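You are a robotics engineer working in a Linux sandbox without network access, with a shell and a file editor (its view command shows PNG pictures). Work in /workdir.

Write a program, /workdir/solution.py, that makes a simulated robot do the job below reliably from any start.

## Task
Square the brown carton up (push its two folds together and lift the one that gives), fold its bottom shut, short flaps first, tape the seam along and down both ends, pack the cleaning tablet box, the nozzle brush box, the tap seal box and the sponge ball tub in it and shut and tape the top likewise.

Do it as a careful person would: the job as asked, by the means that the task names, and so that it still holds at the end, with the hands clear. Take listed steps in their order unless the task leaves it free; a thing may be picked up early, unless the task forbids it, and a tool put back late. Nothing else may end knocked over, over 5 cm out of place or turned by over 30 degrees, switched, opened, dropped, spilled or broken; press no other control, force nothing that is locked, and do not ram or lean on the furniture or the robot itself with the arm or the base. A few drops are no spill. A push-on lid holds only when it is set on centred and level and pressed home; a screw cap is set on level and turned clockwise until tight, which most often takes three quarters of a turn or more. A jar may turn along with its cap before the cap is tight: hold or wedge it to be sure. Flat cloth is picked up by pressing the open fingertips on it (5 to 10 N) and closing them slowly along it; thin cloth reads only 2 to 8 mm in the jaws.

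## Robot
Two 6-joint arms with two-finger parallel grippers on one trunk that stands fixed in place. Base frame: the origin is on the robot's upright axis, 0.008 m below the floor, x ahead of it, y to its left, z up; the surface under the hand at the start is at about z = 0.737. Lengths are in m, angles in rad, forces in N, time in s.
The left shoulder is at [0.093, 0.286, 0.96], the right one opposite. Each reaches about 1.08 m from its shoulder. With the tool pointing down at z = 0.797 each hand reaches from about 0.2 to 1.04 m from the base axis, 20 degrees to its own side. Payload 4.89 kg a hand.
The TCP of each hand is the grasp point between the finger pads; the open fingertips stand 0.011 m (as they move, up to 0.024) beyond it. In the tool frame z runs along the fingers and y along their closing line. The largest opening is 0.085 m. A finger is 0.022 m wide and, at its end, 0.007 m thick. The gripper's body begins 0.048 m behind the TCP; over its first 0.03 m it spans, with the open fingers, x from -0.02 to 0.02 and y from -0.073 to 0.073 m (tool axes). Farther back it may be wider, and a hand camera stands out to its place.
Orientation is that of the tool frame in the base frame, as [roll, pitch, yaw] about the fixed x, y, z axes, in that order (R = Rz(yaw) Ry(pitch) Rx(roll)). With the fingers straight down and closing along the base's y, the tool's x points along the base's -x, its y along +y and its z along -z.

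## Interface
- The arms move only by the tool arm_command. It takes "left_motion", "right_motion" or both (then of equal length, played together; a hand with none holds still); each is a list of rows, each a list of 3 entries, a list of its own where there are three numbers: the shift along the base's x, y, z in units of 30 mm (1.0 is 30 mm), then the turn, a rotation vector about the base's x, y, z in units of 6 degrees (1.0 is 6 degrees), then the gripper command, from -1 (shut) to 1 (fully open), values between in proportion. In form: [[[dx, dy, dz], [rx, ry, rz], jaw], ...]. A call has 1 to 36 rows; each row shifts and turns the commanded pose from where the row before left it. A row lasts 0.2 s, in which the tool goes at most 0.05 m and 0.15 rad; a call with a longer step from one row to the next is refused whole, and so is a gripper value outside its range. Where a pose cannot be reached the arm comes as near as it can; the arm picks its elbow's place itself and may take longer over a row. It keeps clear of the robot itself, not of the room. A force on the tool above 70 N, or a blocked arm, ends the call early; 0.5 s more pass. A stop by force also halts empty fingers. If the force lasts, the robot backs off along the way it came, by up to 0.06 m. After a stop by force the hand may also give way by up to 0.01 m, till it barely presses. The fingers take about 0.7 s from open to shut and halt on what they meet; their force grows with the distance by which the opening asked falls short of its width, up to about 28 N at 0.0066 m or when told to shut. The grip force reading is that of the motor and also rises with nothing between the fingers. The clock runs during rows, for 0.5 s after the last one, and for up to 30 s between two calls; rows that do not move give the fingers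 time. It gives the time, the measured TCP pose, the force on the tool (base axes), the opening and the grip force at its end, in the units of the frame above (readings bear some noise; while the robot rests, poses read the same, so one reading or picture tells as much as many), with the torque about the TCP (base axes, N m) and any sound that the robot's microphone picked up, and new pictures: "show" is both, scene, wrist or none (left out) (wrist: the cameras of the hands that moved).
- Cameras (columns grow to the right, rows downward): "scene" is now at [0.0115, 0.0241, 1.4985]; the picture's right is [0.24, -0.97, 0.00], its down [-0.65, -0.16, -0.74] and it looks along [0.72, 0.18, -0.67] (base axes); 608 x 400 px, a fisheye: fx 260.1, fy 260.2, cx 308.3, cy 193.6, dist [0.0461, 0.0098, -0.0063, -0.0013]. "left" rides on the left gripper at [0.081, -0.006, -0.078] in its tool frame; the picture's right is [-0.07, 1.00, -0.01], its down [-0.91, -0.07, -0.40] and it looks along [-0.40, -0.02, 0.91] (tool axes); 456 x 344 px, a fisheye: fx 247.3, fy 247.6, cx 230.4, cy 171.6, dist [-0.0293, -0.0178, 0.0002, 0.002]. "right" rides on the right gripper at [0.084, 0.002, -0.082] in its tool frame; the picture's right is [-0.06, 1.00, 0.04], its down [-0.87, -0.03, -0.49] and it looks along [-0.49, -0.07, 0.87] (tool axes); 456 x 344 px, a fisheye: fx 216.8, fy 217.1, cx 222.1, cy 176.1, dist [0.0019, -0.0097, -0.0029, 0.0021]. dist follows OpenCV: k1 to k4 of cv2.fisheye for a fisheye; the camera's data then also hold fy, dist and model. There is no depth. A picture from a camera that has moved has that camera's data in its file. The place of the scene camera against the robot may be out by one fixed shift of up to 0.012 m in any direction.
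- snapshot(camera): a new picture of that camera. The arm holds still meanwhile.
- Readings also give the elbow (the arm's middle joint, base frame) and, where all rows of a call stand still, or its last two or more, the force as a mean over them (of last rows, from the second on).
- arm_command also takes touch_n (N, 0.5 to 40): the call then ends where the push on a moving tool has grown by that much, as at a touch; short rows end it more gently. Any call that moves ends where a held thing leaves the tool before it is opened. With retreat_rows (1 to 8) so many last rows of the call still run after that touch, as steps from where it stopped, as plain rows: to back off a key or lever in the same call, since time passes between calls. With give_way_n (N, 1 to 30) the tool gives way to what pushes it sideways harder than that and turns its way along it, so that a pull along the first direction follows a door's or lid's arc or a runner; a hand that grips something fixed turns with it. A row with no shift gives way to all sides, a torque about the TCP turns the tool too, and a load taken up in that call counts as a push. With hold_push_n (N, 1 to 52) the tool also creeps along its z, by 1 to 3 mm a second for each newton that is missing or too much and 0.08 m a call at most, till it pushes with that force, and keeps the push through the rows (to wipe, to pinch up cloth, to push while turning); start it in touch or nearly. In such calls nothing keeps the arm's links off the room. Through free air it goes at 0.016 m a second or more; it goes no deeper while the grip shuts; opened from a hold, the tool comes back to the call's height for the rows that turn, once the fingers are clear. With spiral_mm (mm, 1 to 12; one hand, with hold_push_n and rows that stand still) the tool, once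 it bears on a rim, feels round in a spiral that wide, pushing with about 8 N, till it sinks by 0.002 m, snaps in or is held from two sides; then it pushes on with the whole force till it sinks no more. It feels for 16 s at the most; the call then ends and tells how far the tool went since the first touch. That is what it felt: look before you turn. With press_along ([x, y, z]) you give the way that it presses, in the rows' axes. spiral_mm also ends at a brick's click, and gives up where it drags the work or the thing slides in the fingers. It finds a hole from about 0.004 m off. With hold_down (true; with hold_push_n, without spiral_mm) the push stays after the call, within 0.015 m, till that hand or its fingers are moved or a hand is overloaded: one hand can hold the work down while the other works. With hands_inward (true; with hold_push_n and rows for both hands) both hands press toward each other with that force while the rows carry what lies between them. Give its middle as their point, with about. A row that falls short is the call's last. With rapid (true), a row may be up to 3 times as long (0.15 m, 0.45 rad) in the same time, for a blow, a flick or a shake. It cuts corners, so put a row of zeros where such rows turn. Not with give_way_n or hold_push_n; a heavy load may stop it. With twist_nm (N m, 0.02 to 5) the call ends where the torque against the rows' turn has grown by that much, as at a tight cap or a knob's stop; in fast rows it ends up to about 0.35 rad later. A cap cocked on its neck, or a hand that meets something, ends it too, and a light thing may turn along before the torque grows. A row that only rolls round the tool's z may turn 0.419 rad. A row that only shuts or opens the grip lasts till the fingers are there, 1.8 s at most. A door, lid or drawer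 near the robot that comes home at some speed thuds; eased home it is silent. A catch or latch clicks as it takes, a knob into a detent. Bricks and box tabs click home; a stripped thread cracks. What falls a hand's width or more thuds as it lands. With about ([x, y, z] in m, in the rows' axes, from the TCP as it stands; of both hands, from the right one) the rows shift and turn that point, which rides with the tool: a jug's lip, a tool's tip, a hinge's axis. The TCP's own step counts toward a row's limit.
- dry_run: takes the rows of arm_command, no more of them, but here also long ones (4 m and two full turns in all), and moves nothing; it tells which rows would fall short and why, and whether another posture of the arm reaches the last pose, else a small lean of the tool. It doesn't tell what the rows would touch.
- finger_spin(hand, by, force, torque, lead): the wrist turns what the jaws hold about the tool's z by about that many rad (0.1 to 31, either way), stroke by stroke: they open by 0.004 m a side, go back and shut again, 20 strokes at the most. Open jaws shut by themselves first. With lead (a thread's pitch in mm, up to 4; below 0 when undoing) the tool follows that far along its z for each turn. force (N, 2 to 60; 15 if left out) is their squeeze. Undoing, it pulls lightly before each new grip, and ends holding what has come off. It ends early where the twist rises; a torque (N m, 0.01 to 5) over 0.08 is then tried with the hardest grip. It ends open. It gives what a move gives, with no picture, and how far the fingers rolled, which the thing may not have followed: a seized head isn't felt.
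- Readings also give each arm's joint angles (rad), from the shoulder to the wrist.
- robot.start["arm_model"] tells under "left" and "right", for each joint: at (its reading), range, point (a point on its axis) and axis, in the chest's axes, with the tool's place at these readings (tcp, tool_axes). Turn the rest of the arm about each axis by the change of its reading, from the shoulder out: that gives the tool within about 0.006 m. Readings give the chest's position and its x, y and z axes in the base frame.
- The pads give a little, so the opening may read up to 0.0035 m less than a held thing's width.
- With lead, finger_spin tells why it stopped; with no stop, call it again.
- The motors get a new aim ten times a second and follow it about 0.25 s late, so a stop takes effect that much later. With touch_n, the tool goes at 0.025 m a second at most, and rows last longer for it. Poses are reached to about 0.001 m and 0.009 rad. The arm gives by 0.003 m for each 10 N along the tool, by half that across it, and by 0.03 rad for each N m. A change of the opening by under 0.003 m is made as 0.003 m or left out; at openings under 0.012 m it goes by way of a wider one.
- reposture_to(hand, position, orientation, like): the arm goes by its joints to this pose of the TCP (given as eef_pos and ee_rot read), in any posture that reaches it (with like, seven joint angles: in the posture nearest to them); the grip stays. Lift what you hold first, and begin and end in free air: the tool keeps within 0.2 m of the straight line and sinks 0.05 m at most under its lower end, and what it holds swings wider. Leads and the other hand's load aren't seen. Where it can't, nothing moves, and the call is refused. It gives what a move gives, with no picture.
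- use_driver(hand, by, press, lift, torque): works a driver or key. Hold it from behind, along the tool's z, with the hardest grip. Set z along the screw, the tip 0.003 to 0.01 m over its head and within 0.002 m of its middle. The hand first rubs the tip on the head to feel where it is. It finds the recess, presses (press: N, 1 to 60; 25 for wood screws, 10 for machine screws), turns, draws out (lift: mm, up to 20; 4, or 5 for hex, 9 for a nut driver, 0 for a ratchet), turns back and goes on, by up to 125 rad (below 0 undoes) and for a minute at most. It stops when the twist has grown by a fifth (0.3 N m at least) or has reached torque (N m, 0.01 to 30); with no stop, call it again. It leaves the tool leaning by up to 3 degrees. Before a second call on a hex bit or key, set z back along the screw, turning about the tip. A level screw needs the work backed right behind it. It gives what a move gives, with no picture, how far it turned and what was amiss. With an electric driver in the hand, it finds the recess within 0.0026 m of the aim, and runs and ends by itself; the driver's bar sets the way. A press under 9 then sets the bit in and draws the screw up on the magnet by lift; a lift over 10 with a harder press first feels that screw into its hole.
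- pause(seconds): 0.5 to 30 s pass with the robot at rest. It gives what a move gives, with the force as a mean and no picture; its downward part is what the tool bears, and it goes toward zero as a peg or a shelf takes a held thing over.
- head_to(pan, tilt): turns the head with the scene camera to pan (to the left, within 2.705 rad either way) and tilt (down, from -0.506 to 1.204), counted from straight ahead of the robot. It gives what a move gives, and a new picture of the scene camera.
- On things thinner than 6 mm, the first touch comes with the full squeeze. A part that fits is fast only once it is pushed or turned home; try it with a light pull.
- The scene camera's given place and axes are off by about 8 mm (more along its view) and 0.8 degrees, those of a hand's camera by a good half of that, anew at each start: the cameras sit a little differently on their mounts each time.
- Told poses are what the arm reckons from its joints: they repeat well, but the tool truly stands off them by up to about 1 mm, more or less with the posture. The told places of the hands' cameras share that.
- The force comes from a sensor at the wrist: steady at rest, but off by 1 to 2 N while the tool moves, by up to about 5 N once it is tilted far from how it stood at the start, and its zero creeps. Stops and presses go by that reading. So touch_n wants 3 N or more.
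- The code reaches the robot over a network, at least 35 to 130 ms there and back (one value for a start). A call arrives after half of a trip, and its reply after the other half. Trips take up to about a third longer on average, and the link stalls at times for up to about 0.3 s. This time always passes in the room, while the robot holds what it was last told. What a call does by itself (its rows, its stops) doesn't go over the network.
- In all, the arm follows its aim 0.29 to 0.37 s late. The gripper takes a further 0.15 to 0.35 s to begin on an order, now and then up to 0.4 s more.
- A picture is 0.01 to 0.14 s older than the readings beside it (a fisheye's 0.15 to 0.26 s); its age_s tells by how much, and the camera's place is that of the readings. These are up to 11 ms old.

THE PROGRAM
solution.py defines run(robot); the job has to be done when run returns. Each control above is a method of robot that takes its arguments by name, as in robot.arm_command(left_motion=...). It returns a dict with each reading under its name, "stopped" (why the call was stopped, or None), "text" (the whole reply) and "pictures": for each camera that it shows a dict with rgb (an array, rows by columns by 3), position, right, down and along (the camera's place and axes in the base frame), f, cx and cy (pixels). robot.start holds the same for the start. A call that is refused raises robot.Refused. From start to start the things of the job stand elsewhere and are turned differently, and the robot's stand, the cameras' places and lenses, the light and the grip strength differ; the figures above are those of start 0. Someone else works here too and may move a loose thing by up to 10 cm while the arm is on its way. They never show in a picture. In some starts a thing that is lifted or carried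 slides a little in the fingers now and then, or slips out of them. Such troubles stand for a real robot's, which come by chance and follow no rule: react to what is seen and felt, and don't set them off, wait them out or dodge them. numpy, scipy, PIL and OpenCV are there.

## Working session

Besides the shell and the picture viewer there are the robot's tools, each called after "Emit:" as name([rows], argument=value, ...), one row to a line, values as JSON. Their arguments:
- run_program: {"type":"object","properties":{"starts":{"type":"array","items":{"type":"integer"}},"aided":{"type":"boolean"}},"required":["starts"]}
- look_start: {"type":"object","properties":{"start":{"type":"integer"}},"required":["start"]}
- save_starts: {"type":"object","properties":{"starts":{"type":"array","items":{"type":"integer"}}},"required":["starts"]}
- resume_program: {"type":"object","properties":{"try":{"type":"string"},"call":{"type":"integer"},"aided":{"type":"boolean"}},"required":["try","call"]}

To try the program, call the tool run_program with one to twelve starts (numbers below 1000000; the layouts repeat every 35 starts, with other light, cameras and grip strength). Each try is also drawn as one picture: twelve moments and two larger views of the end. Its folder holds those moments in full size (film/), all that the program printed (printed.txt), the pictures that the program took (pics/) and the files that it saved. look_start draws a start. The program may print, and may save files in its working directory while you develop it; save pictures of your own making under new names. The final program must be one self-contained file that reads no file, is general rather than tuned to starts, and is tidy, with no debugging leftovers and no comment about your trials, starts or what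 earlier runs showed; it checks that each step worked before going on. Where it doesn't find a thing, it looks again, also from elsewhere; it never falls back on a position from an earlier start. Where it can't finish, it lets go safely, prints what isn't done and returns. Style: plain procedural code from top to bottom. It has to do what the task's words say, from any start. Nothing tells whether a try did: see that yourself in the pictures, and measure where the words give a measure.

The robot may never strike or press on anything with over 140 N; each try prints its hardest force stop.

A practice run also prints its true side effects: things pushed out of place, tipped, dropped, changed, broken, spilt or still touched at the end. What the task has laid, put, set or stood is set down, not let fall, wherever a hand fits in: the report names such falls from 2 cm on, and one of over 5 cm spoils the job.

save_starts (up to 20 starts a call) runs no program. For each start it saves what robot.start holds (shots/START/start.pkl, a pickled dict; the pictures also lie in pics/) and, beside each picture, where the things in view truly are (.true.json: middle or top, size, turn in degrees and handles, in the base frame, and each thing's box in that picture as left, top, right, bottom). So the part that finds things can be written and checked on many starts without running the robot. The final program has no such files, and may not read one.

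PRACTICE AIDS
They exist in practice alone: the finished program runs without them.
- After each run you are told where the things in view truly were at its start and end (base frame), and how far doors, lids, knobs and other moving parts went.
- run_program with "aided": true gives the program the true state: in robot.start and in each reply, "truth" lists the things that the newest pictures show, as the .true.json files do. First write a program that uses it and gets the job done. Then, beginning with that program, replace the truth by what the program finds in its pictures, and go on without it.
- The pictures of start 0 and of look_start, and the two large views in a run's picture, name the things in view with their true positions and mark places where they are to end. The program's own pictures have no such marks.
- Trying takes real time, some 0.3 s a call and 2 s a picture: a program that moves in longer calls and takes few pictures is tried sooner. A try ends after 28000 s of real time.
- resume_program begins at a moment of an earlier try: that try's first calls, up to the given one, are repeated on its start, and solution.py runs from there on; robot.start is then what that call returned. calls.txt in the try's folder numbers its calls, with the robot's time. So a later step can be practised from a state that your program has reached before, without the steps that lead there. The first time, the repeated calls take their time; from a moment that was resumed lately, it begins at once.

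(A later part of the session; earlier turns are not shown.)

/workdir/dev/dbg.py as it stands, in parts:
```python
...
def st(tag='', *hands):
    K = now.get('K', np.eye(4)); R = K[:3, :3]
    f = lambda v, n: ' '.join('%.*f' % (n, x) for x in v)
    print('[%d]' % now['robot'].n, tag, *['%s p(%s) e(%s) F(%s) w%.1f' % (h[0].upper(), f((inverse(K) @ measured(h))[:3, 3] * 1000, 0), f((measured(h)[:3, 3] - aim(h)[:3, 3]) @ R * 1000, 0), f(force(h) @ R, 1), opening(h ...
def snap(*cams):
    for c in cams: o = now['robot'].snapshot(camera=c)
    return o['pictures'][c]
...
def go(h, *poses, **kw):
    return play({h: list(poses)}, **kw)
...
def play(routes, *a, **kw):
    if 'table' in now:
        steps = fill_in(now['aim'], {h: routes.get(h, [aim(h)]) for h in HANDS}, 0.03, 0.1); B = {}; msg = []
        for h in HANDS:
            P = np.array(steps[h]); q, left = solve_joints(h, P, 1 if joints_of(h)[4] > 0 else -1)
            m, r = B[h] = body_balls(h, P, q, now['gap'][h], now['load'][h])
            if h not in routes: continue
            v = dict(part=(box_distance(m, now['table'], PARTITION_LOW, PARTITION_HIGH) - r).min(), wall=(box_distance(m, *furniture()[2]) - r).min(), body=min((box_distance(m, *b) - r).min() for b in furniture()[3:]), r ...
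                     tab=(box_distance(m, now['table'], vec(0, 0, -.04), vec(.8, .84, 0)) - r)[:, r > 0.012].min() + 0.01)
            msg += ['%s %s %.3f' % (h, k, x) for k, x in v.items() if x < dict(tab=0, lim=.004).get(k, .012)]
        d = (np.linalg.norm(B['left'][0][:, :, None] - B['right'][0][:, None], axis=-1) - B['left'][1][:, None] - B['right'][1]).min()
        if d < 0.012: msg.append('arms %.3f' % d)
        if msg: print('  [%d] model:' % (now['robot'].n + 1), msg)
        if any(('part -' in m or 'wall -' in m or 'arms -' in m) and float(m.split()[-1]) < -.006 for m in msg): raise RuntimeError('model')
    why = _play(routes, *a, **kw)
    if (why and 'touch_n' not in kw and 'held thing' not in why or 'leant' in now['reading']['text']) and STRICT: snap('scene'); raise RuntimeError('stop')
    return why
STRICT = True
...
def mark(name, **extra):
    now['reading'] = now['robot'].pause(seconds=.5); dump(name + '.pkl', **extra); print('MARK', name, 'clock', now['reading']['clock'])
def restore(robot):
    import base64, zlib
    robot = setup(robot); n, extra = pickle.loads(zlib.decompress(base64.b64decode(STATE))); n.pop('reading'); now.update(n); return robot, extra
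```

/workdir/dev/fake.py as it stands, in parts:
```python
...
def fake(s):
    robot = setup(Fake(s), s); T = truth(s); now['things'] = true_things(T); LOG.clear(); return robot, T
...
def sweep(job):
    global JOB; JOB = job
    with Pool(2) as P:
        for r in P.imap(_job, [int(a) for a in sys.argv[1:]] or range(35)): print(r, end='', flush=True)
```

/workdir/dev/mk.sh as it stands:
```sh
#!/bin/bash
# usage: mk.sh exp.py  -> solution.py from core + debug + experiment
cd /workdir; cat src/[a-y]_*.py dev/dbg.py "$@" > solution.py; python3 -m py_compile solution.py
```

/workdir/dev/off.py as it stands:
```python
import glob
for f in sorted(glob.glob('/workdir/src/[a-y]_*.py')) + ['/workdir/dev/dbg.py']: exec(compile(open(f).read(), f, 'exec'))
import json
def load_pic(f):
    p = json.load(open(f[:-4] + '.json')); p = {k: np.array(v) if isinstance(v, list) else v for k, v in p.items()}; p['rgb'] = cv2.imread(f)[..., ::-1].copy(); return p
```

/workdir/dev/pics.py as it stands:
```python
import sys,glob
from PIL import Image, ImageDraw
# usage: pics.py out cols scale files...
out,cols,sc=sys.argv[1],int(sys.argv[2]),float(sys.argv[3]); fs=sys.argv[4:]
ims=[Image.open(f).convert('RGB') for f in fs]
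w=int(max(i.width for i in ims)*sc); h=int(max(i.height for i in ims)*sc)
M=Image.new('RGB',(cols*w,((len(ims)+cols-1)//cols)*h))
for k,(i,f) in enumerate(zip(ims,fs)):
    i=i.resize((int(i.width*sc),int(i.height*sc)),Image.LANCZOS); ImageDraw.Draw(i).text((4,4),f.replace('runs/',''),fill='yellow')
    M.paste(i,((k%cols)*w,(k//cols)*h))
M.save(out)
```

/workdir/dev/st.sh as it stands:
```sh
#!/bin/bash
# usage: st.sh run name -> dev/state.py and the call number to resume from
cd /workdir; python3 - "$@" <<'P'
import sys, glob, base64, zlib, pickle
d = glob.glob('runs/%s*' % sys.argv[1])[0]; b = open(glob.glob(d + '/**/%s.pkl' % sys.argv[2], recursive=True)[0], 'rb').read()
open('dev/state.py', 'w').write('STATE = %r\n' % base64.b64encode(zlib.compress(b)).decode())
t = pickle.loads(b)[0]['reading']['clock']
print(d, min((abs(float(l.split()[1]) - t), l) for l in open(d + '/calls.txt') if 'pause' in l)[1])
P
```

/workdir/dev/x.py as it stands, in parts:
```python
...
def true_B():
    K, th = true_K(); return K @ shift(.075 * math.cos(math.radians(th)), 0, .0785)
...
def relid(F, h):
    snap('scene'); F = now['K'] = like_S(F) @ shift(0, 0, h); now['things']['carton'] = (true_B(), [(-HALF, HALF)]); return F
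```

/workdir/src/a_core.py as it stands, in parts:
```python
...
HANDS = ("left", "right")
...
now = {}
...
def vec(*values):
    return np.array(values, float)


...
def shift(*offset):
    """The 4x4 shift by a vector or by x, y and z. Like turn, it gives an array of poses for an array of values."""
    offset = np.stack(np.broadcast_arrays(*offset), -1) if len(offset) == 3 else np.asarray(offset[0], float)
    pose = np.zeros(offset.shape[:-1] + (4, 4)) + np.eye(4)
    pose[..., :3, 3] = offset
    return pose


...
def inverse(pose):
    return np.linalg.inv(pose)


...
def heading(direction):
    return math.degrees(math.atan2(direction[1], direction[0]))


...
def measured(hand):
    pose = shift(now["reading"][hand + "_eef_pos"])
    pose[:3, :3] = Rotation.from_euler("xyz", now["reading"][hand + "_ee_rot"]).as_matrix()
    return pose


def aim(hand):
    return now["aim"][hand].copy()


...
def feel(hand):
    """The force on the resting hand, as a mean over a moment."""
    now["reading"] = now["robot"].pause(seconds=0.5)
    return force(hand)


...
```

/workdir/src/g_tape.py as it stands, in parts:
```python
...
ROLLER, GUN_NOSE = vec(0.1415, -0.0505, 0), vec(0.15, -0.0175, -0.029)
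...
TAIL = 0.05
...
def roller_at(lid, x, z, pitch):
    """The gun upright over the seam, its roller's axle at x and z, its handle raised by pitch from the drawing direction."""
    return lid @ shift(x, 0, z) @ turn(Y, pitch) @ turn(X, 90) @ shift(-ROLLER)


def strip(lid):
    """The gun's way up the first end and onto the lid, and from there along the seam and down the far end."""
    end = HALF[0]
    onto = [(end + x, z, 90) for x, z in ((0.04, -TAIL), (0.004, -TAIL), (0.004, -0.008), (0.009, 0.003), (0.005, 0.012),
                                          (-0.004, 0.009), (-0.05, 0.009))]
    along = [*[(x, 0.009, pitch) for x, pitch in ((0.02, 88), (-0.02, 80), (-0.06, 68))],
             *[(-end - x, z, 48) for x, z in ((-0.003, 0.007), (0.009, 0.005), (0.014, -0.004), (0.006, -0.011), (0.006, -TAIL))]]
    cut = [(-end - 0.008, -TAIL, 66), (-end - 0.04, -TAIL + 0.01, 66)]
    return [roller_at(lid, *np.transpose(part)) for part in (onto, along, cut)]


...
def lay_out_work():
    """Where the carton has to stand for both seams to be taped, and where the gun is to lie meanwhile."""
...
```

```bash
cd /workdir && export OMP_NUM_THREADS=1 OPENBLAS_NUM_THREADS=1 && python3 - <<'P'
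import re
s=open('src/g_tape.py').read()
old=s[s.index("    along = [*[(x, 0.009, pitch)"):s.index("    return [roller_at(lid, *np.transpose(part))")]
new='''    along = [*[(x, 0.009, pitch) for x, pitch in ((0.02, 85), (-0.02, 73), (-0.06, 57))],
             *[(-end - x, z, 33) for x, z in ((-0.003, 0.007), (0.009, 0.005), (0.014, -0.004), (0.006, -0.011), (0.006, -TAIL))]]
    cut = [(-end - 0.008, -TAIL, 46), (-end - 0.04, -TAIL + 0.01, 55)]
'''
open('src/g_tape.py','w').write(s.replace(old,new))
P
cat > dev/t7.py <<'P'
exec(open('/workdir/dev/fake.py').read())
QUIET=.024; STRICT=False; NEED=-1
def job(robot,T,s):
    S,rest=lay_out_work(); p=inverse(now['table'])@S; print('   stand', p[:2,3].round(3), round(heading(p[:3,0])), round(heading(S[:3,0])))
sweep(job)
P
time python3 dev/t7.py
```

```text
 0 1 40 (4s)
  plan work on the carton 0.001 (4s) x=0.11 y=0.30 yaw=-101 ahead=-0.05 ahead=-15 aside=-0.04 aside=-6 aside=21 aside=99 | 0b.arms=0.001@2 2r.reach=0.003@0 2r.joints=0.008@0 2b.arms=0.001@2
   stand [0.11 0.3 ] -101 -134
 1 33 30 (4s)
   stand [0.11 0.3 ] -97 -138
 2 23 39 (4s)
  plan work on the carton 0.024 (4s) x=0.11 y=0.30 yaw=-103 ahead=-0.05 ahead=-19 aside=-0.03 aside=-25 aside=39 aside=25 | 0b.arms=0.027@2 1l.room=0.025@6 2b.arms=0.024@1 3l.room=0.025@6
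   stand [0.111 0.3  ] -103 -133
 3 7 40 (4s)
  plan work on the carton 0.007 (4s) x=0.11 y=0.30 yaw=-101 ahead=-0.03 ahead=-20 aside=-0.04 aside=-7 aside=21 aside=102 | 0b.arms=0.011@2 2r.reach=0.007@0 2r.joints=0.008@0 2b.arms=0.011@2
   stand [0.11 0.3 ] -101 -134
 4 25 40 (4s)
   stand [0.111 0.3  ] -100 -142
 5 15 39 (4s)
  plan work on the carton 0.015 (4s) x=0.11 y=0.31 yaw=-153 ahead=-0.06 ahead=-10 aside=0.03 aside=13 aside=27 aside=94 | 0l.joints=0.015@0 1l.things=0.016@8
   stand [0.11  0.312] -153 -161
 6 29 40 (4s)
   stand [0.112 0.331] -93 -147
 7 33 40 (4s)
   stand [0.11  0.308] -96 -147
 8 23 40 (3s)
  plan work on the carton 0.024 (3s) x=0.11 y=0.32 yaw=-93 ahead=-0.04 ahead=-23 aside=0.00 aside=-18 aside=19 aside=74 | 1r.room=0.026@0 1b.arms=0.024@3 2b.arms=0.026@1 3r.room=0.029@0 3b.arms=0.024@3
   stand [0.11  0.322] -93 -136
 9 37 38 (3s)
   stand [0.11 0.3 ] -98 -142
10 16 40 (4s)
  plan work on the carton 0.016 (3s) x=0.11 y=0.30 yaw=-152 ahead=-0.08 ahead=-11 aside=0.02 aside=31 aside=34 aside=83 | 0l.room=0.016@0 0l.joints=0.016@0 1l.things=0.020@8
   stand [0.11  0.305] -152 -155
11 33 40 (4s)
   stand [0.113 0.344] -92 -150
12 23 40 (4s)
  plan work on the carton 0.024 (4s) x=0.11 y=0.30 yaw=-104 ahead=-0.06 ahead=-18 aside=0.07 aside=-38 aside=31 aside=79 | 0b.arms=0.029@2 1l.room=0.024@6 2b.arms=0.025@1 3l.room=0.024@6
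   stand [0.11 0.3 ] -104 -141
13 36 40 (4s)
   stand [0.11  0.343] -92 -151
14 15 40 (4s)
  plan work on the carton 0.016 (4s) x=0.11 y=0.30 yaw=-102 ahead=-0.04 ahead=-22 aside=-0.04 aside=-19 aside=38 aside=59 | 1l.room=0.016@6 2b.arms=0.016@1 3l.room=0.016@6
   stand [0.11 0.3 ] -102 -142
15 26 40 (4s)
   stand [0.111 0.315] -91 -142
16 31 40 (4s)
   stand [0.112 0.3  ] -101 -149
17 34 40 (4s)
   stand [0.11  0.318] -95 -152
18 38 40 (4s)
   stand [0.111 0.32 ] -94 -151
19 17 39 (4s)
  plan work on the carton 0.017 (4s) x=0.11 y=0.33 yaw=-92 ahead=-0.05 ahead=-26 aside=-0.01 aside=-8 aside=14 aside=80 | 1r.room=0.018@0 1b.arms=0.017@2 3r.room=0.022@0 3b.arms=0.017@2
   stand [0.11  0.334] -92 -133
20 38 40 (4s)
   stand [0.11  0.304] -97 -151
21 28 40 (4s)
   stand [0.11  0.333] -94 -141
22 -6 20 (4s)
  plan work on the carton -0.007 (4s) x=0.11 y=0.30 yaw=-144 ahead=-0.05 ahead=-19 aside=-0.02 aside=-30 aside=28 aside=79 | 1l.room=-0.007@6 3l.room=-0.003@6 3l.reach=-0.006@6
  plan lay the gun ready 0.020 (0s) x=0.13 y=0.09 yaw=-22 wrist=1 | 0l.room=0.020@1 0l.work=0.025@1 0l.joints=0.021@1
   stand [0.11 0.3 ] -144 -174
23 20 40 (4s)
  plan work on the carton 0.020 (4s) x=0.11 y=0.30 yaw=-100 ahead=-0.04 ahead=-23 aside=-0.02 aside=-24 aside=43 aside=-45 | 1l.room=0.020@6 2b.arms=0.020@1 3l.room=0.020@6
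   stand [0.111 0.3  ] -100 -143
24 27 40 (4s)
   stand [0.11 0.3 ] -103 -141
25 33 40 (4s)
   stand [0.11 0.33] -94 -148
26 23 40 (4s)
  plan work on the carton 0.023 (4s) x=0.11 y=0.30 yaw=-103 ahead=-0.04 ahead=-21 aside=0.08 aside=-45 aside=41 aside=90 | 0b.arms=0.025@2 1l.room=0.023@6 2b.arms=0.025@1 3l.room=0.023@6
   stand [0.11 0.3 ] -103 -144
27 22 39 (4s)
  plan work on the carton 0.022 (4s) x=0.11 y=0.30 yaw=-99 ahead=-0.06 ahead=-20 aside=-0.04 aside=-13 aside=38 aside=94 | 1l.room=0.023@6 2b.arms=0.022@2 3l.room=0.023@6
   stand [0.11 0.3 ] -99 -138
28 27 39 (4s)
   stand [0.113 0.322] -95 -141
29 14 40 (4s)
  plan work on the carton 0.014 (4s) x=0.11 y=0.30 yaw=-138 ahead=-0.06 ahead=-11 aside=0.04 aside=42 aside=34 aside=121 | 1l.room=0.014@6 3l.room=0.014@6 3l.reach=0.020@6 3l.joints=0.022@6
   stand [0.11 0.3 ] -138 -169
30 7 40 (4s)
  plan work on the carton 0.007 (4s) x=0.11 y=0.30 yaw=-103 ahead=-0.05 ahead=-19 aside=0.02 aside=-19 aside=36 aside=68 | 1l.room=0.008@6 2b.arms=0.007@1 3l.room=0.008@6
   stand [0.11 0.3 ] -103 -141
31 23 40 (4s)
  plan work on the carton 0.023 (4s) x=0.11 y=0.30 yaw=-100 ahead=-0.05 ahead=-20 aside=0.03 aside=-33 aside=34 aside=62 | 1l.room=0.023@6 2b.arms=0.025@1 3l.room=0.023@6
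   stand [0.111 0.3  ] -100 -142
32 29 40 (4s)
   stand [0.11  0.315] -96 -144
33 28 35 (4s)
   stand [0.11  0.344] -94 -134
34 17 40 (4s)
  plan work on the carton 0.017 (4s) x=0.11 y=0.30 yaw=-103 ahead=-0.04 ahead=-22 aside=0.02 aside=-35 aside=40 aside=88 | 1l.room=0.017@6 2b.arms=0.017@1 3l.room=0.017@6
   stand [0.112 0.3  ] -103 -134
real	1m10.237s
user	1m52.546s
sys	0m20.007s
```

View /workdir/dev/layouts.png

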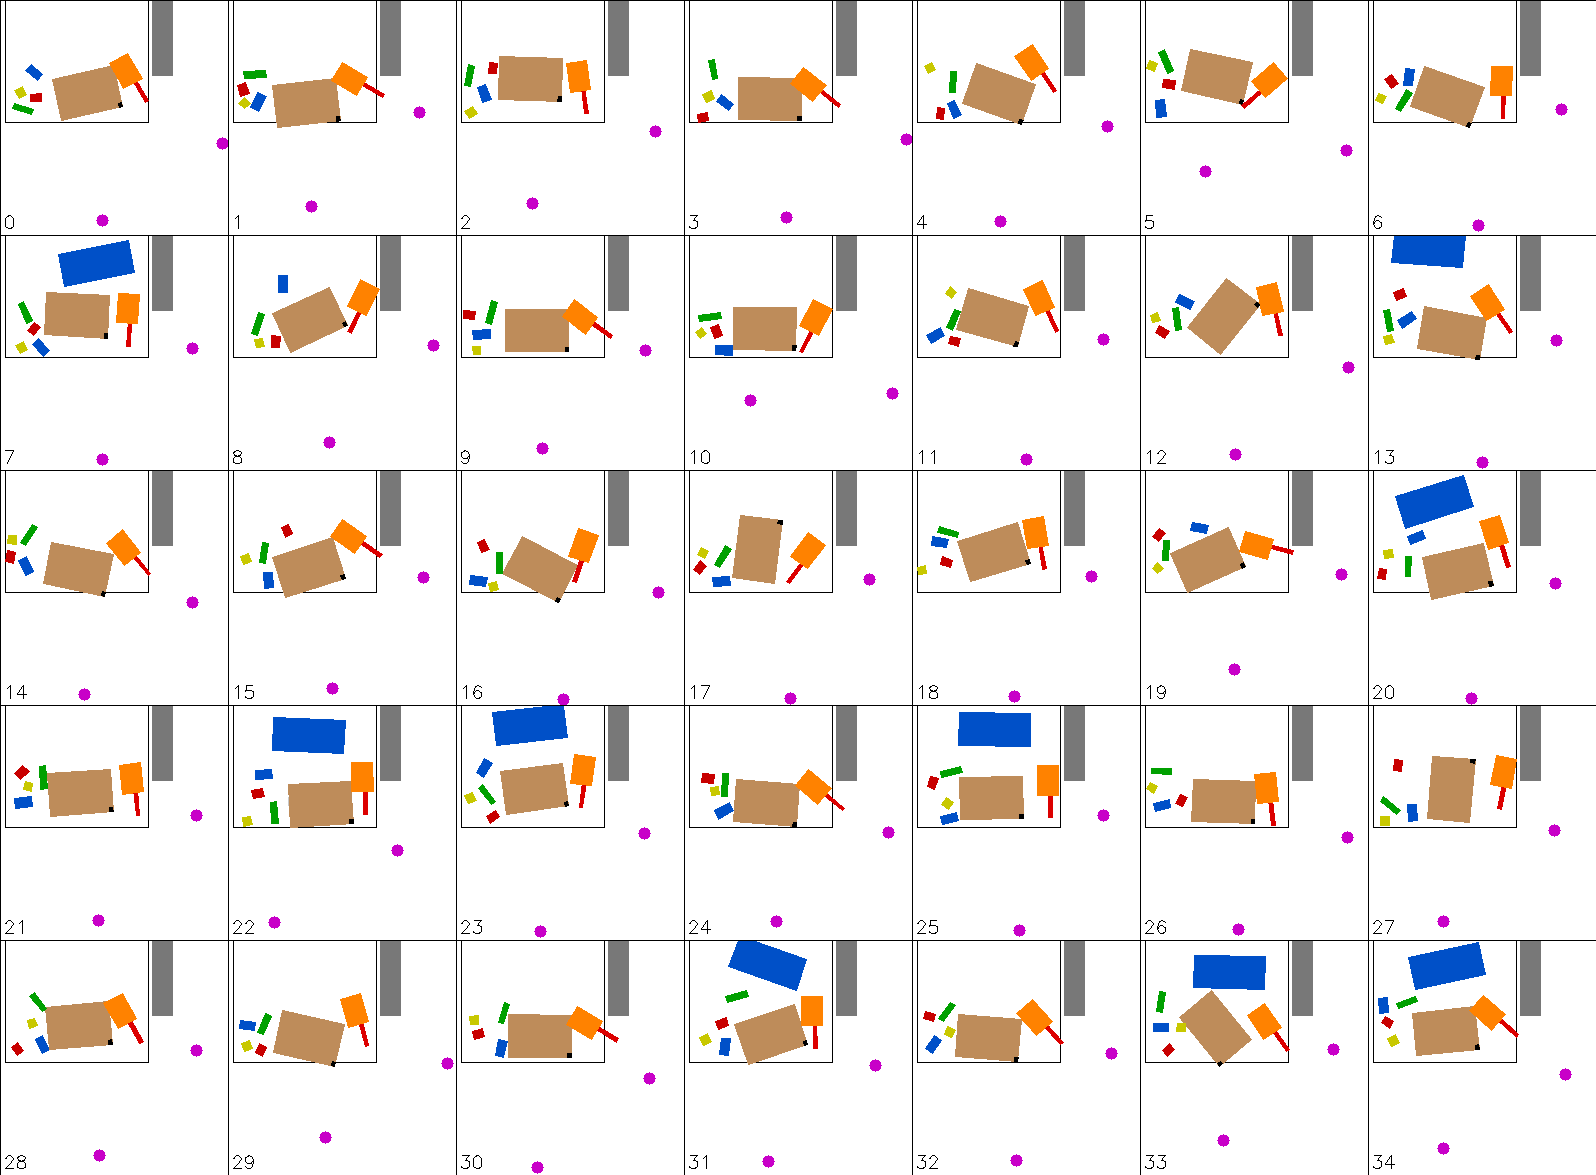

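```bash
cd /workdir && for r in 059 060 061 062 063; do echo "== $r"; tail -28 runs/${r}*/printed.txt | cut -c1-210; done
```

```text
== 059
Traceback (most recent call last):
  File "solution.py", line 1083, in run
    travel(h, V); pics.append(snap(h))
    ~~~~~~^^^^^^
  File "solution.py", line 584, in travel
    raise RuntimeError(f"the {hand} hand cannot reach where it has to go")
RuntimeError: the right hand cannot reach where it has to go
== 060
  way right 0.035 None 0.0s [-0.22  0.48  2.29  3.04  1.91 -2.28] [-0.18  0.54  2.15  2.95  1.92 -2.24] [-0.016 -0.012] [36 36]
  way right 0.018 None 0.0s [-0.22  0.48  2.29  3.04  1.91 -2.28] [-0.18  0.54  2.15  2.95  1.92 -2.24] [-0.016 -0.012] [36 36]
Traceback (most recent call last):
  File "solution.py", line 1083, in run
    travel(h, V); pics.append(snap(h))
    ~~~~~~^^^^^^
  File "solution.py", line 588, in travel
    raise RuntimeError(f"the {hand} hand has no free way to where it has to go")
RuntimeError: the right hand has no free way to where it has to go
== 061
  plan take the gun 0.012 (0s) wrist=1 | 0l.room=0.019@1 0l.work=0.012@1
  [3] model: ['left lim 0.003']
  [6] model: ['left lim 0.002']
  [7] model: ['left lim 0.002']
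  [8] model: ['left lim 0.002']
in hand [-0.0001  0.0008  0.0001] 0.36032672947106886 90
box [-0.0092  0.0054 -0.0528]
lid off [-0.0092  0.0054] 0.10718663663780437
  [19] ['heard: rip']
  [23] ['heard: rip, rip']
  [25] ['heard: rip']
  [26] STOP stopped in row 4 (right hand): the held thing left the tool; the commanded pose is now the measured one
  [31] ['heard: rip, rip, rip, rip']
[-0.108  0.008 65.   ] axle [-104.    1.   11.] F [3.9 0.2 3.2] w 0.0224 box [  0.   0. -53.]
MARK corner clock 310.6
[-0.1435  0.012  65.    ] axle [-142.    1.   13.] F [ 2.5  0.4 -5.5] w 0.0224 box [  0.   0. -53.]
[-0.1635  0.012  65.    ] axle [-161.    1.   13.] F [ 2.8  0.6 -4.9] w 0.0224 box [  0.   0. -53.]
[-0.1628 -0.0146 62.    ] axle [-161.    0.  -13.] F [ 1.6  0.3 -5.1] w 0.0224 box [  0.   0. -53.]
[-0.1489 -0.0373 55.    ] axle [-148.    0.  -37.] F [ 2.7  1.1 -4.4] w 0.0224 box [  0.   0. -53.]
[-0.134  -0.0472 50.    ] axle [-133.    1.  -46.] F [ 2.3  0.2 -5. ] w 0.0224 box [  0.   0. -53.]
[-0.1255 -0.05   48.    ] axle [-128.    1.  -49.] F [-0.9  1.1 -3.8] w 0.0224 box [  0.   0. -53.]
  [53] ['heard: snap, rip, snap']
[-0.1202 -0.051  48.    ] axle [-127.    1.  -51.] F [-5.   3.  -2.5] w 0.0221 box [  0.   0. -53.]
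MARK wall clock 329.5
== 062
== 063
  [15] ['heard: rip']
30 19:0.2 16:-0.2 13:0.7 10:1.8 7:5.7
  [28] ['heard: rip']
45 19:-0.2 16:-0.4 13:-0.3 10:3.1 7:6.9
  [41] ['heard: rip']
60 19:-0.7 16:0.1 13:0.7 10:3.3 7:7.4
  [54] ['heard: rip']
75 19:0.4 16:-0.2 13:0.1 10:3.2 7:10.2
90 19:0.3 16:-0.1 13:0.3 10:3.9 7:10.2
  [80] ['heard: rip']
100 19:0.4 16:0.3 13:0.4 10:3.2 7:8.4
110 19:0.6 16:-0.1 13:0.4 10:2.1 7:6.6
120 19:0.5 16:0.6 13:0.3 10:4.2 7:8.1
  [119] ['heard: rip']
127 19:-0.4 16:0.0 13:0.2 10:4.4 7:7.1
134 19:-0.1 16:5.9 13:12.5
141 19:17.1
148 19:12.5
```

```bash
cd /workdir
dev/st.sh 061 corner && cat > dev/e9.py <<'P'
def g(F, grip, *P, speed=.04, pic=False):
    play({'left': [roller_at(F, *p) @ grip for p in P]}, speed, .3); f = feel('left'); r = inverse(F) @ measured('left') @ inverse(grip) @ shift(ROLLER)
    if pic: snap('scene')
    print(np.array(P[-1]), 'axle', np.round(r[:3, 3] * 1000), 'F', np.round(f @ F[:3, :3] - vec(2.5, .4, -5), 1), 'box', np.round((inverse(F) @ true_B())[:3, 3] * 1000) if pic else '')
def run(robot):
    robot, x = restore(robot); F, grip = x['F'], x['grip']; e = -.1135; p = 40
    g(F, grip, (-.108, .007, p))
    for xx, z in ((-.003, .007), (-.009, .004), (-.012, -.002), (-.011, -.008), (-.006, -.012), (-.005, -.02), (-.005, -.035), (-.005, -.05)):
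        g(F, grip, (e + xx, z, p), pic=z < -.04)
    for p in (42, 44, 46, 48, 50, 53, 56):
        g(F, grip, (e - .006, -.05, p))
    g(F, grip, (e - .04, -.04, 56), pic=True)
    go('left', roller_at(F, -.16, .08, 70) @ grip)
    go('right', shift(0, 0, .05) @ aim('right'))
    mark('cut', F=F, grip=grip)
P
dev/mk.sh dev/x.py dev/state.py dev/e9.py
```

```text
runs/061_start22 98 310.6 s pause
```

Emit:
resume_program(try="061_start22", call=98, aided=true)

```text
start 22: the program crashed; ended at 314 s after 2 calls; force stops 0; side effects: parcel back bottom is still touched; parcel gun is still touched; picture: runs/064_start22/film.png
truly, at the start (base frame, m): brown carton middle [0.558, -0.098, 0.73], turned -117.0 degrees; cleaning tablet box middle [0.842, 0.036, 0.745], turned 64.0 degrees; brown carton inside top [0.518, -0.078, 0.807], turned -117.0 degrees; nozzle brush box middle [0.618, 0.096, 0.742], turned 154.0 degrees; tap seal box middle [0.765, 0.122, 0.742], turned 70.0 degrees; sponge ball tub middle [0.654, 0.258, 0.745], turned -111.0 degrees; brown carton back top flap middle [0.569, -0.272, 0.739], turned to 0.0 degrees (shut 90.0, open 0.0); brown carton front top flap middle [0.637, -0.138, 0.73], turned to 0.0 degrees (shut 90.0, open 0.0); brown carton left top flap middle [0.65, -0.105, 0.737], turned to 0.0 degrees (shut 90.0, open 0.0); brown carton back wall middle [0.49, -0.232, 0.739], turned to 178.0 degrees (shut 90.0, open 0.0); brown carton left wall middle [0.574, -0.067, 0.737], turned to 2.0 degrees (shut 90.0, open 0.0); brown carton back bottom flap middle [0.411, -0.192, 0.739], turned to 0.0 degrees (shut 90.0, open 0.0); brown carton front bottom flap middle [0.479, -0.058, 0.73], turned to 0.0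 degrees (shut 90.0, open 0.0); brown carton left bottom flap middle [0.498, -0.028, 0.737], turned to 0.0 degrees (shut 90.0, open 0.0); carton leaflet middle [0.908, -0.309, 0.861], turned -123.0 degrees; red tape gun middle [0.48, -0.425, 0.757], turned -30.0 degrees
truly, at the end (base frame, m): brown carton middle [0.485, -0.1, 0.855], turned -177.0 degrees; cleaning tablet box middle [0.842, 0.036, 0.745], turned 64.0 degrees; brown carton inside top [0.489, -0.177, 0.899], turned -177.0 degrees; nozzle brush box middle [0.618, 0.096, 0.742], turned 154.0 degrees; tap seal box middle [0.765, 0.122, 0.742], turned 70.0 degrees; brown carton back bottom flap middle [0.484, -0.216, 0.905], turned to 90.3 degrees (shut 90.0, open 0.0); brown carton back wall middle [0.486, -0.254, 0.855], turned to 92.6 degrees (shut 90.0, open 0.0); red tape gun middle [0.658, -0.169, 1.048], turned -177.0 degrees; brown carton right bottom flap middle [0.412, -0.182, 0.901], turned to 90.4 degrees (shut 90.0, open 0.0); brown carton front bottom flap middle [0.487, -0.138, 0.905], turned to 90.3 degrees (shut 90.0, open 0.0); brown carton left bottom flap middle [0.559, -0.172, 0.901], turned to 90.2 degrees (shut 90.0, open 0.0); brown carton right wall middle [0.374, -0.182, 0.855], turned to 87.4 degrees (shut 90.0, open 0.0); brown carton left wall middle [0.597, -0.172, 0.855], turned to 87.4 degrees (shut 90.0, open 0.0); brown carton back top flap middle [0.486, -0.253, 0.766], turned to 0.4 degrees (shut 90.0, open 0.0); brown carton right top flap middle [0.374, -0.182, 0.77], turned to 0.0 degrees (shut 90.0, open 0.0); brown carton front top flap middle [0.485, -0.101, 0.766], turned to 0.8 degrees (shut 90.0, open 0.0)
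truly, parts that move: brown carton back top flap turns from 90 (shut) to 0 (open) degrees: 0 at the start, 0 to 0.6 on the way, 0.4 at the end; brown carton front top flap turns from 90 (shut) to 0 (open) degrees: 0 at the start, 0 to 0.9 on the way, 0.8 at the end; brown carton left top flap turns from 90 (shut) to 0 (open) degrees: 0 at the start, 0 to 0 on the way, -0 at the end; brown carton back wall turns from 90 (shut) to 0 (open) degrees: 178 at the start, 91.2 to 178 on the way, 92.6 at the end; brown carton left wall turns from 90 (shut) to 0 (open) degrees: 2 at the start, 2 to 88.8 on the way, 87.4 at the end; brown carton back bottom flap turns from 90 (shut) to 0 (open) degrees: 0 at the start, 0 to 90.3 on the way, 90.3 at the end; brown carton front bottom flap turns from 90 (shut) to 0 (open) degrees: 0 at the start, 0 to 90.3 on the way, 90.3 at the end; brown carton left bottom flap turns from 90 (shut) to 0 (open) degrees: 0 at the start, 0 to 90.2 on the way, 90.2 at the end
  [1] model: ['left reach -0.012', 'left lim -0.004']
  [1] ['left hand out of reach, approached as far as the arm can: row 11 (row 11: joint 3 at its end (1 is at the shoulder); short by 0.008 m and 0.035 rad)']
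Traceback (most recent call last):
  File "solution.py", line 1107, in run
    g(F, grip, (-.108, .007, p))
    ~^^^^^^^^^^^^^^^^^^^^^^^^^^^
  File "solution.py", line 1102, in g
    play({'left': [roller_at(F, *p) @ grip for p in P]}, speed, .3); f = feel('left'); r = inverse(F) @ measured('left') @ inverse(grip) @ shift(ROLLER)
    ~~~~^^^^^^^^^^^^^^^^^^^^^^^^^^^^^^^^^^^^^^^^^^^^^^^^^^^^^^^^^^^
  File "solution.py", line 972, in play
    if (why and 'touch_n' not in kw and 'held thing' not in why or 'leant' in now['reading']['text']) and STRICT: snap('scene'); raise RuntimeError('stop')
                                                                                                                                 ^^^^^^^^^^^^^^^^^^^^^^^^^^
RuntimeError: stop
```

```bash
cd /workdir && python3 - <<'P'
s=open('dev/e9.py').read()
s=s.replace("    g(F, grip, (-.108, .007, p))\n","""    g(F, grip, (-.104, .013, 65)); D = shift(.045 * F[:3, 0]); play({h: [D @ aim(h)] for h in HANDS}, speed=.02); F = relid(F, .1795); st('slid')
    g(F, grip, (-.104, .007, 60), (-.108, .007, p), pic=True); mark('corner2', F=F, grip=grip)
""")
open('dev/e9.py','w').write(s)
P
dev/mk.sh dev/x.py dev/state.py dev/e9.py
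```

```text
(no output)
```

Emit:
resume_program(try="061_start22", call=98, aided=true)

```text
start 22: the program ran to its end; ended at 361 s after 45 calls; force stops 0; side effects: parcel gun is still touched; picture: runs/065_start22/film.png
truly, at the start (base frame, m): brown carton middle [0.558, -0.098, 0.73], turned -117.0 degrees; cleaning tablet box middle [0.842, 0.036, 0.745], turned 64.0 degrees; brown carton inside top [0.518, -0.078, 0.807], turned -117.0 degrees; nozzle brush box middle [0.618, 0.096, 0.742], turned 154.0 degrees; tap seal box middle [0.765, 0.122, 0.742], turned 70.0 degrees; sponge ball tub middle [0.654, 0.258, 0.745], turned -111.0 degrees; brown carton back top flap middle [0.569, -0.272, 0.739], turned to 0.0 degrees (shut 90.0, open 0.0); brown carton front top flap middle [0.637, -0.138, 0.73], turned to 0.0 degrees (shut 90.0, open 0.0); brown carton left top flap middle [0.65, -0.105, 0.737], turned to 0.0 degrees (shut 90.0, open 0.0); brown carton back wall middle [0.49, -0.232, 0.739], turned to 178.0 degrees (shut 90.0, open 0.0); brown carton left wall middle [0.574, -0.067, 0.737], turned to 2.0 degrees (shut 90.0, open 0.0); brown carton back bottom flap middle [0.411, -0.192, 0.739], turned to 0.0 degrees (shut 90.0, open 0.0); brown carton front bottom flap middle [0.479, -0.058, 0.73], turned to 0.0 degrees (shut 90.0, open 0.0); brown carton left bottom flap middle [0.498, -0.028, 0.737], turned to 0.0 degrees (shut 90.0, open 0.0); carton leaflet middle [0.908, -0.309, 0.861], turned -123.0 degrees; red tape gun middle [0.48, -0.425, 0.757], turned -30.0 degrees
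truly, at the end (base frame, m): brown carton middle [0.435, -0.103, 0.855], turned -176.0 degrees; cleaning tablet box middle [0.842, 0.036, 0.745], turned 64.0 degrees; brown carton inside top [0.44, -0.18, 0.899], turned -176.0 degrees; nozzle brush box middle [0.618, 0.096, 0.742], turned 154.0 degrees; tap seal box middle [0.765, 0.122, 0.742], turned 70.0 degrees; sponge ball tub middle [0.654, 0.258, 0.745], turned -111.0 degrees; red tape gun middle [0.612, -0.177, 1.151], turned 174.0 degrees; brown carton back bottom flap middle [0.437, -0.219, 0.905], turned to 90.3 degrees (shut 90.0, open 0.0); brown carton right bottom flap middle [0.364, -0.187, 0.901], turned to 90.4 degrees (shut 90.0, open 0.0); brown carton back wall middle [0.44, -0.257, 0.855], turned to 92.4 degrees (shut 90.0, open 0.0); brown carton front bottom flap middle [0.438, -0.141, 0.905], turned to 90.2 degrees (shut 90.0, open 0.0); brown carton left bottom flap middle [0.511, -0.173, 0.901], turned to 90.1 degrees (shut 90.0, open 0.0); brown carton right wall middle [0.326, -0.188, 0.855], turned to 87.6 degrees (shut 90.0, open 0.0); brown carton left wall middle [0.549, -0.172, 0.855], turned to 87.6 degrees (shut 90.0, open 0.0); brown carton back top flap middle [0.44, -0.257, 0.766], turned to -0.4 degrees (shut 90.0, open 0.0); brown carton right top flap middle [0.326, -0.188, 0.77], turned to 0.0 degrees (shut 90.0, open 0.0)
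truly, parts that move: brown carton back top flap turns from 90 (shut) to 0 (open) degrees: 0 at the start, -0.7 to 0.6 on the way, -0.4 at the end; brown carton front top flap turns from 90 (shut) to 0 (open) degrees: 0 at the start, 0 to 0 on the way, 0 at the end; brown carton left top flap turns from 90 (shut) to 0 (open) degrees: 0 at the start, 0 to 0 on the way, 0 at the end; brown carton back wall turns from 90 (shut) to 0 (open) degrees: 178 at the start, 92.4 to 178 on the way, 92.4 at the end; brown carton left wall turns from 90 (shut) to 0 (open) degrees: 2 at the start, 2 to 87.6 on the way, 87.6 at the end; brown carton back bottom flap turns from 90 (shut) to 0 (open) degrees: 0 at the start, 0 to 90.3 on the way, 90.3 at the end; brown carton front bottom flap turns from 90 (shut) to 0 (open) degrees: 0 at the start, 0 to 90.3 on the way, 90.2 at the end; brown carton left bottom flap turns from 90 (shut) to 0 (open) degrees: 0 at the start, 0 to 90.2 on the way, 90.1 at the end
[-0.104  0.013 65.   ] axle [-103.    1.   13.] F [-0.4 -0.1 -1.1] box 
[4] slid L p(-152 -2 207) e(0 1 1) F(2.2 0.2 -4.6) w22.4 R p(9 63 25) e(-4 1 7) F(-6.2 -1.1 20.9) w0.0
[-0.108  0.007 40.   ] axle [-104.    1.   11.] F [-0.2  0.6  5.7] box [ -0.   0. -53.]
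MARK corner2 clock 321.6
  [9] model: ['left reach 0.008']
[-0.1165  0.007  40.    ] axle [-114.   -0.   10.] F [-0.8  1.3  6. ] box 
  [11] model: ['left reach 0.004']
[-0.1225  0.004  40.    ] axle [-124.    1.    5.] F [0.  1.  0.1] box 
  [13] model: ['left reach 0.003']
[-0.1255 -0.002  40.    ] axle [-125.    1.   -1.] F [-2.   1.2  0.9] box 
  [15] model: ['left reach 0.006']
[-0.1245 -0.008  40.    ] axle [-126.    1.   -7.] F [-1.8  0.8  0.6] box 
  [17] model: ['left reach 0.012']
  [17] ['heard: rip']
[-0.1195 -0.012  40.    ] axle [-124.   -0.   -8.] F [-10.5   2.1   8.4] box 
[-0.1185 -0.02   40.    ] axle [-121.   -3.   -8.] F [-20.8   2.8  24.1] box 
[-0.1185 -0.035  40.    ] axle [-115.    0.  -12.] F [-22.9  -1.5  34.4] box 
[-0.1185 -0.05   40.    ] axle [-113.    2.  -24.] F [-25.6  -0.   37.9] box [ 10.  -1. -53.]
[-0.1195 -0.05   42.    ] axle [-114.    3.  -24.] F [-22.7  -0.4  35.4] box 
[-0.1195 -0.05   44.    ] axle [-114.    3.  -24.] F [-22.2   0.5  37. ] box 
[-0.1195 -0.05   46.    ] axle [-113.    3.  -22.] F [-22.1  -0.8  39.5] box 
[-0.1195 -0.05   48.    ] axle [-114.    3.  -22.] F [-21.3  -1.9  41.6] box 
[-0.1195 -0.05   50.    ] axle [-114.    3.  -22.] F [-21.1  -2.   43.7] box 
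[-0.1195 -0.05   53.    ] axle [-113.    3.  -21.] F [-19.7  -2.7  47.2] box 
[-0.1195 -0.05   56.    ] axle [-114.    3.  -20.] F [-18.1  -2.3  48.3] box 
[-0.1535 -0.04   56.    ] axle [-152.    1.  -39.] F [0.  0.3 0.3] box [  8.  -0. -53.]
  [43] ['heard: snap']
MARK cut clock 361.4
```

```bash
cd /workdir && dev/st.sh 065 corner2 && python3 - <<'P'
s=open('dev/e9.py').read()
s=s[:s.index('def run')]+'''def run(robot):
    robot, x = restore(robot); F, grip = x['F'], x['grip']; e = -.1135; p = 40
    g(F, grip, (e - .003, .007, p), (e - .010, .005, p), (e - .016, -.002, p))
    for z in (-.004, -.009, -.014, -.019, -.025):
        g(F, grip, (e - .017, z + .004, p), (e - .017, z, p))
        for xx in (-.011, -.006): g(F, grip, (e + xx, z, p))
    g(F, grip, (e - .007, -.04, p)); g(F, grip, (e - .007, -.055, p), pic=True)
    for p in (42, 44, 46, 48, 50, 53):
        g(F, grip, (e - .007, -.055, p))
    g(F, grip, (e - .04, -.04, 56), pic=True)
    go('left', roller_at(F, -.16, .08, 70) @ grip)
    go('right', shift(0, 0, .05) @ aim('right'))
    mark('cut', F=F, grip=grip)
    go('left', roller_at(F, -.3, .0, 90) @ grip); snap('left')
'''
open('dev/e9.py','w').write(s)
P
sed -i "s/if x < dict(tab=0, lim=.004).get(k, .012)/if x < dict(tab=0, lim=.002, reach=.002).get(k, .012)/" dev/dbg.py
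dev/mk.sh dev/x.py dev/state.py dev/e9.py
```

```text
runs/065_start22 106 321.6 s pause
```

Emit:
resume_program(try="065_start22", call=106, aided=true)

```text
start 22: the program ran to its end; ended at 384 s after 57 calls; force stops 0; side effects: parcel gun is still touched; picture: runs/066_start22/film.png
truly, at the start (base frame, m): brown carton middle [0.558, -0.098, 0.73], turned -117.0 degrees; cleaning tablet box middle [0.842, 0.036, 0.745], turned 64.0 degrees; brown carton inside top [0.518, -0.078, 0.807], turned -117.0 degrees; nozzle brush box middle [0.618, 0.096, 0.742], turned 154.0 degrees; tap seal box middle [0.765, 0.122, 0.742], turned 70.0 degrees; sponge ball tub middle [0.654, 0.258, 0.745], turned -111.0 degrees; brown carton back top flap middle [0.569, -0.272, 0.739], turned to 0.0 degrees (shut 90.0, open 0.0); brown carton front top flap middle [0.637, -0.138, 0.73], turned to 0.0 degrees (shut 90.0, open 0.0); brown carton left top flap middle [0.65, -0.105, 0.737], turned to 0.0 degrees (shut 90.0, open 0.0); brown carton back wall middle [0.49, -0.232, 0.739], turned to 178.0 degrees (shut 90.0, open 0.0); brown carton left wall middle [0.574, -0.067, 0.737], turned to 2.0 degrees (shut 90.0, open 0.0); brown carton back bottom flap middle [0.411, -0.192, 0.739], turned to 0.0 degrees (shut 90.0, open 0.0); brown carton front bottom flap middle [0.479, -0.058, 0.73], turned to 0.0 degrees (shut 90.0, open 0.0); brown carton left bottom flap middle [0.498, -0.028, 0.737], turned to 0.0 degrees (shut 90.0, open 0.0); carton leaflet middle [0.908, -0.309, 0.861], turned -123.0 degrees; red tape gun middle [0.48, -0.425, 0.757], turned -30.0 degrees
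truly, at the end (base frame, m): brown carton middle [0.443, -0.103, 0.855], turned -178.0 degrees; cleaning tablet box middle [0.842, 0.036, 0.745], turned 64.0 degrees; brown carton inside top [0.446, -0.18, 0.899], turned -178.0 degrees; nozzle brush box middle [0.618, 0.096, 0.742], turned 154.0 degrees; tap seal box middle [0.765, 0.122, 0.742], turned 70.0 degrees; sponge ball tub middle [0.654, 0.258, 0.745], turned -111.0 degrees; brown carton back bottom flap middle [0.441, -0.219, 0.905], turned to 90.3 degrees (shut 90.0, open 0.0); red tape gun middle [0.695, -0.174, 1.05], turned 72.0 degrees; brown carton right bottom flap middle [0.369, -0.184, 0.901], turned to 90.4 degrees (shut 90.0, open 0.0); brown carton back wall middle [0.442, -0.257, 0.855], turned to 92.5 degrees (shut 90.0, open 0.0); brown carton front bottom flap middle [0.444, -0.141, 0.905], turned to 90.2 degrees (shut 90.0, open 0.0); brown carton left bottom flap middle [0.516, -0.176, 0.901], turned to 90.1 degrees (shut 90.0, open 0.0); brown carton right wall middle [0.331, -0.185, 0.855], turned to 87.5 degrees (shut 90.0, open 0.0); brown carton left wall middle [0.554, -0.176, 0.855], turned to 87.5 degrees (shut 90.0, open 0.0); brown carton back top flap middle [0.442, -0.256, 0.766], turned to 1.0 degrees (shut 90.0, open 0.0); brown carton right top flap middle [0.331, -0.184, 0.77], turned to 0.0 degrees (shut 90.0, open 0.0)
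truly, parts that move: brown carton back top flap turns from 90 (shut) to 0 (open) degrees: 0 at the start, 0 to 1 on the way, 1 at the end; brown carton front top flap turns from 90 (shut) to 0 (open) degrees: 0 at the start, 0 to 0 on the way, 0 at the end; brown carton left top flap turns from 90 (shut) to 0 (open) degrees: 0 at the start, 0 to 0 on the way, 0 at the end; brown carton back wall turns from 90 (shut) to 0 (open) degrees: 178 at the start, 92.5 to 178 on the way, 92.5 at the end; brown carton left wall turns from 90 (shut) to 0 (open) degrees: 2 at the start, 2 to 87.5 on the way, 87.5 at the end; brown carton back bottom flap turns from 90 (shut) to 0 (open) degrees: 0 at the start, 0 to 90.3 on the way, 90.3 at the end; brown carton front bottom flap turns from 90 (shut) to 0 (open) degrees: 0 at the start, 0 to 90.3 on the way, 90.2 at the end; brown carton left bottom flap turns from 90 (shut) to 0 (open) degrees: 0 at the start, 0 to 90.2 on the way, 90.1 at the end
  [1] model: ['left reach -0.000', 'left lim -0.004']
[-0.1295 -0.002  40.    ] axle [-130.    1.   -2.] F [-0.6  0.2 -0.3] box 
  [3] model: ['left reach -0.002', 'left lim -0.004']
[-0.1305 -0.004  40.    ] axle [-131.    2.   -3.] F [-0.1  1.2  0.4] box 
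[-0.1245 -0.004  40.    ] axle [-126.    1.   -3.] F [-1.   0.5 -0.2] box 
  [7] ['heard: rip']
[-0.1195 -0.004  40.    ] axle [-125.    1.   -4.] F [-4.3  0.9  1.1] box 
  [9] model: ['left reach -0.000', 'left lim -0.004']
[-0.1305 -0.009  40.    ] axle [-131.    1.   -8.] F [-0.3  0.9  1. ] box 
[-0.1245 -0.009  40.    ] axle [-125.    2.   -8.] F [-0.4  0.7  0.8] box 
[-0.1195 -0.009  40.    ] axle [-125.    2.   -7.] F [-5.8  0.4  2.8] box 
  [15] model: ['left reach 0.001']
[-0.1305 -0.014  40.    ] axle [-130.    1.  -13.] F [-0.4  1.  -0.1] box 
[-0.1245 -0.014  40.    ] axle [-126.    1.  -13.] F [-2.3  1.4  0.8] box 
[-0.1195 -0.014  40.    ] axle [-124.   -0.  -15.] F [-6.4  1.4  1. ] box 
[-0.1305 -0.019  40.    ] axle [-130.    1.  -17.] F [-0.4  0.6 -0.2] box 
[-0.1245 -0.019  40.    ] axle [-124.    1.  -18.] F [-0.3  1.   0.7] box 
[-0.1195 -0.019  40.    ] axle [-124.    1.  -19.] F [-5.5  2.   1.2] box 
[-0.1305 -0.025  40.    ] axle [-129.    0.  -23.] F [0.4 0.5 0.4] box 
  [29] ['heard: rip']
[-0.1245 -0.025  40.    ] axle [-124.    0.  -24.] F [-0.7  1.1 -0.1] box 
[-0.1195 -0.025  40.    ] axle [-124.    1.  -26.] F [-6.4  2.2  1.9] box 
  [33] ['heard: rip']
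[-0.1205 -0.04   40.    ] axle [-124.   -0.  -40.] F [-4.4  1.1  0.9] box 
[-0.1205 -0.055  40.    ] axle [-123.   -1.  -55.] F [-5.6  1.3  2.1] box [  2.  -0. -53.]
[-0.1205 -0.055  42.    ] axle [-123.   -0.  -55.] F [-4.   0.9  0.7] box 
[-0.1205 -0.055  44.    ] axle [-124.   -0.  -56.] F [-5.   1.3 -0.1] box 
[-0.1205 -0.055  46.    ] axle [-124.    0.  -56.] F [-4.9  0.5  0.2] box 
  [44] ['heard: snap']
[-0.1205 -0.055  48.    ] axle [-124.    1.  -56.] F [-4.4  1.3  0.2] box 
[-0.1205 -0.055  50.    ] axle [-124.    0.  -55.] F [-5.2  2.1  0.6] box 
[-0.1205 -0.055  53.    ] axle [-125.   -0.  -55.] F [-7.2  1.3  0.2] box 
[-0.1535 -0.04   56.    ] axle [-152.    1.  -38.] F [ 0.1  0.7 -0.4] box [  3.  -1. -53.]
MARK cut clock 381.3
```

```bash
cd /workdir && ls runs/066_start22/pics | grep png; python3 dev/pics.py dev/v.png 1 3 $(ls runs/066_start22/pics/*left.png | tail -1)
```

```text
181_scene.png
196_scene.png
201_left.png
```

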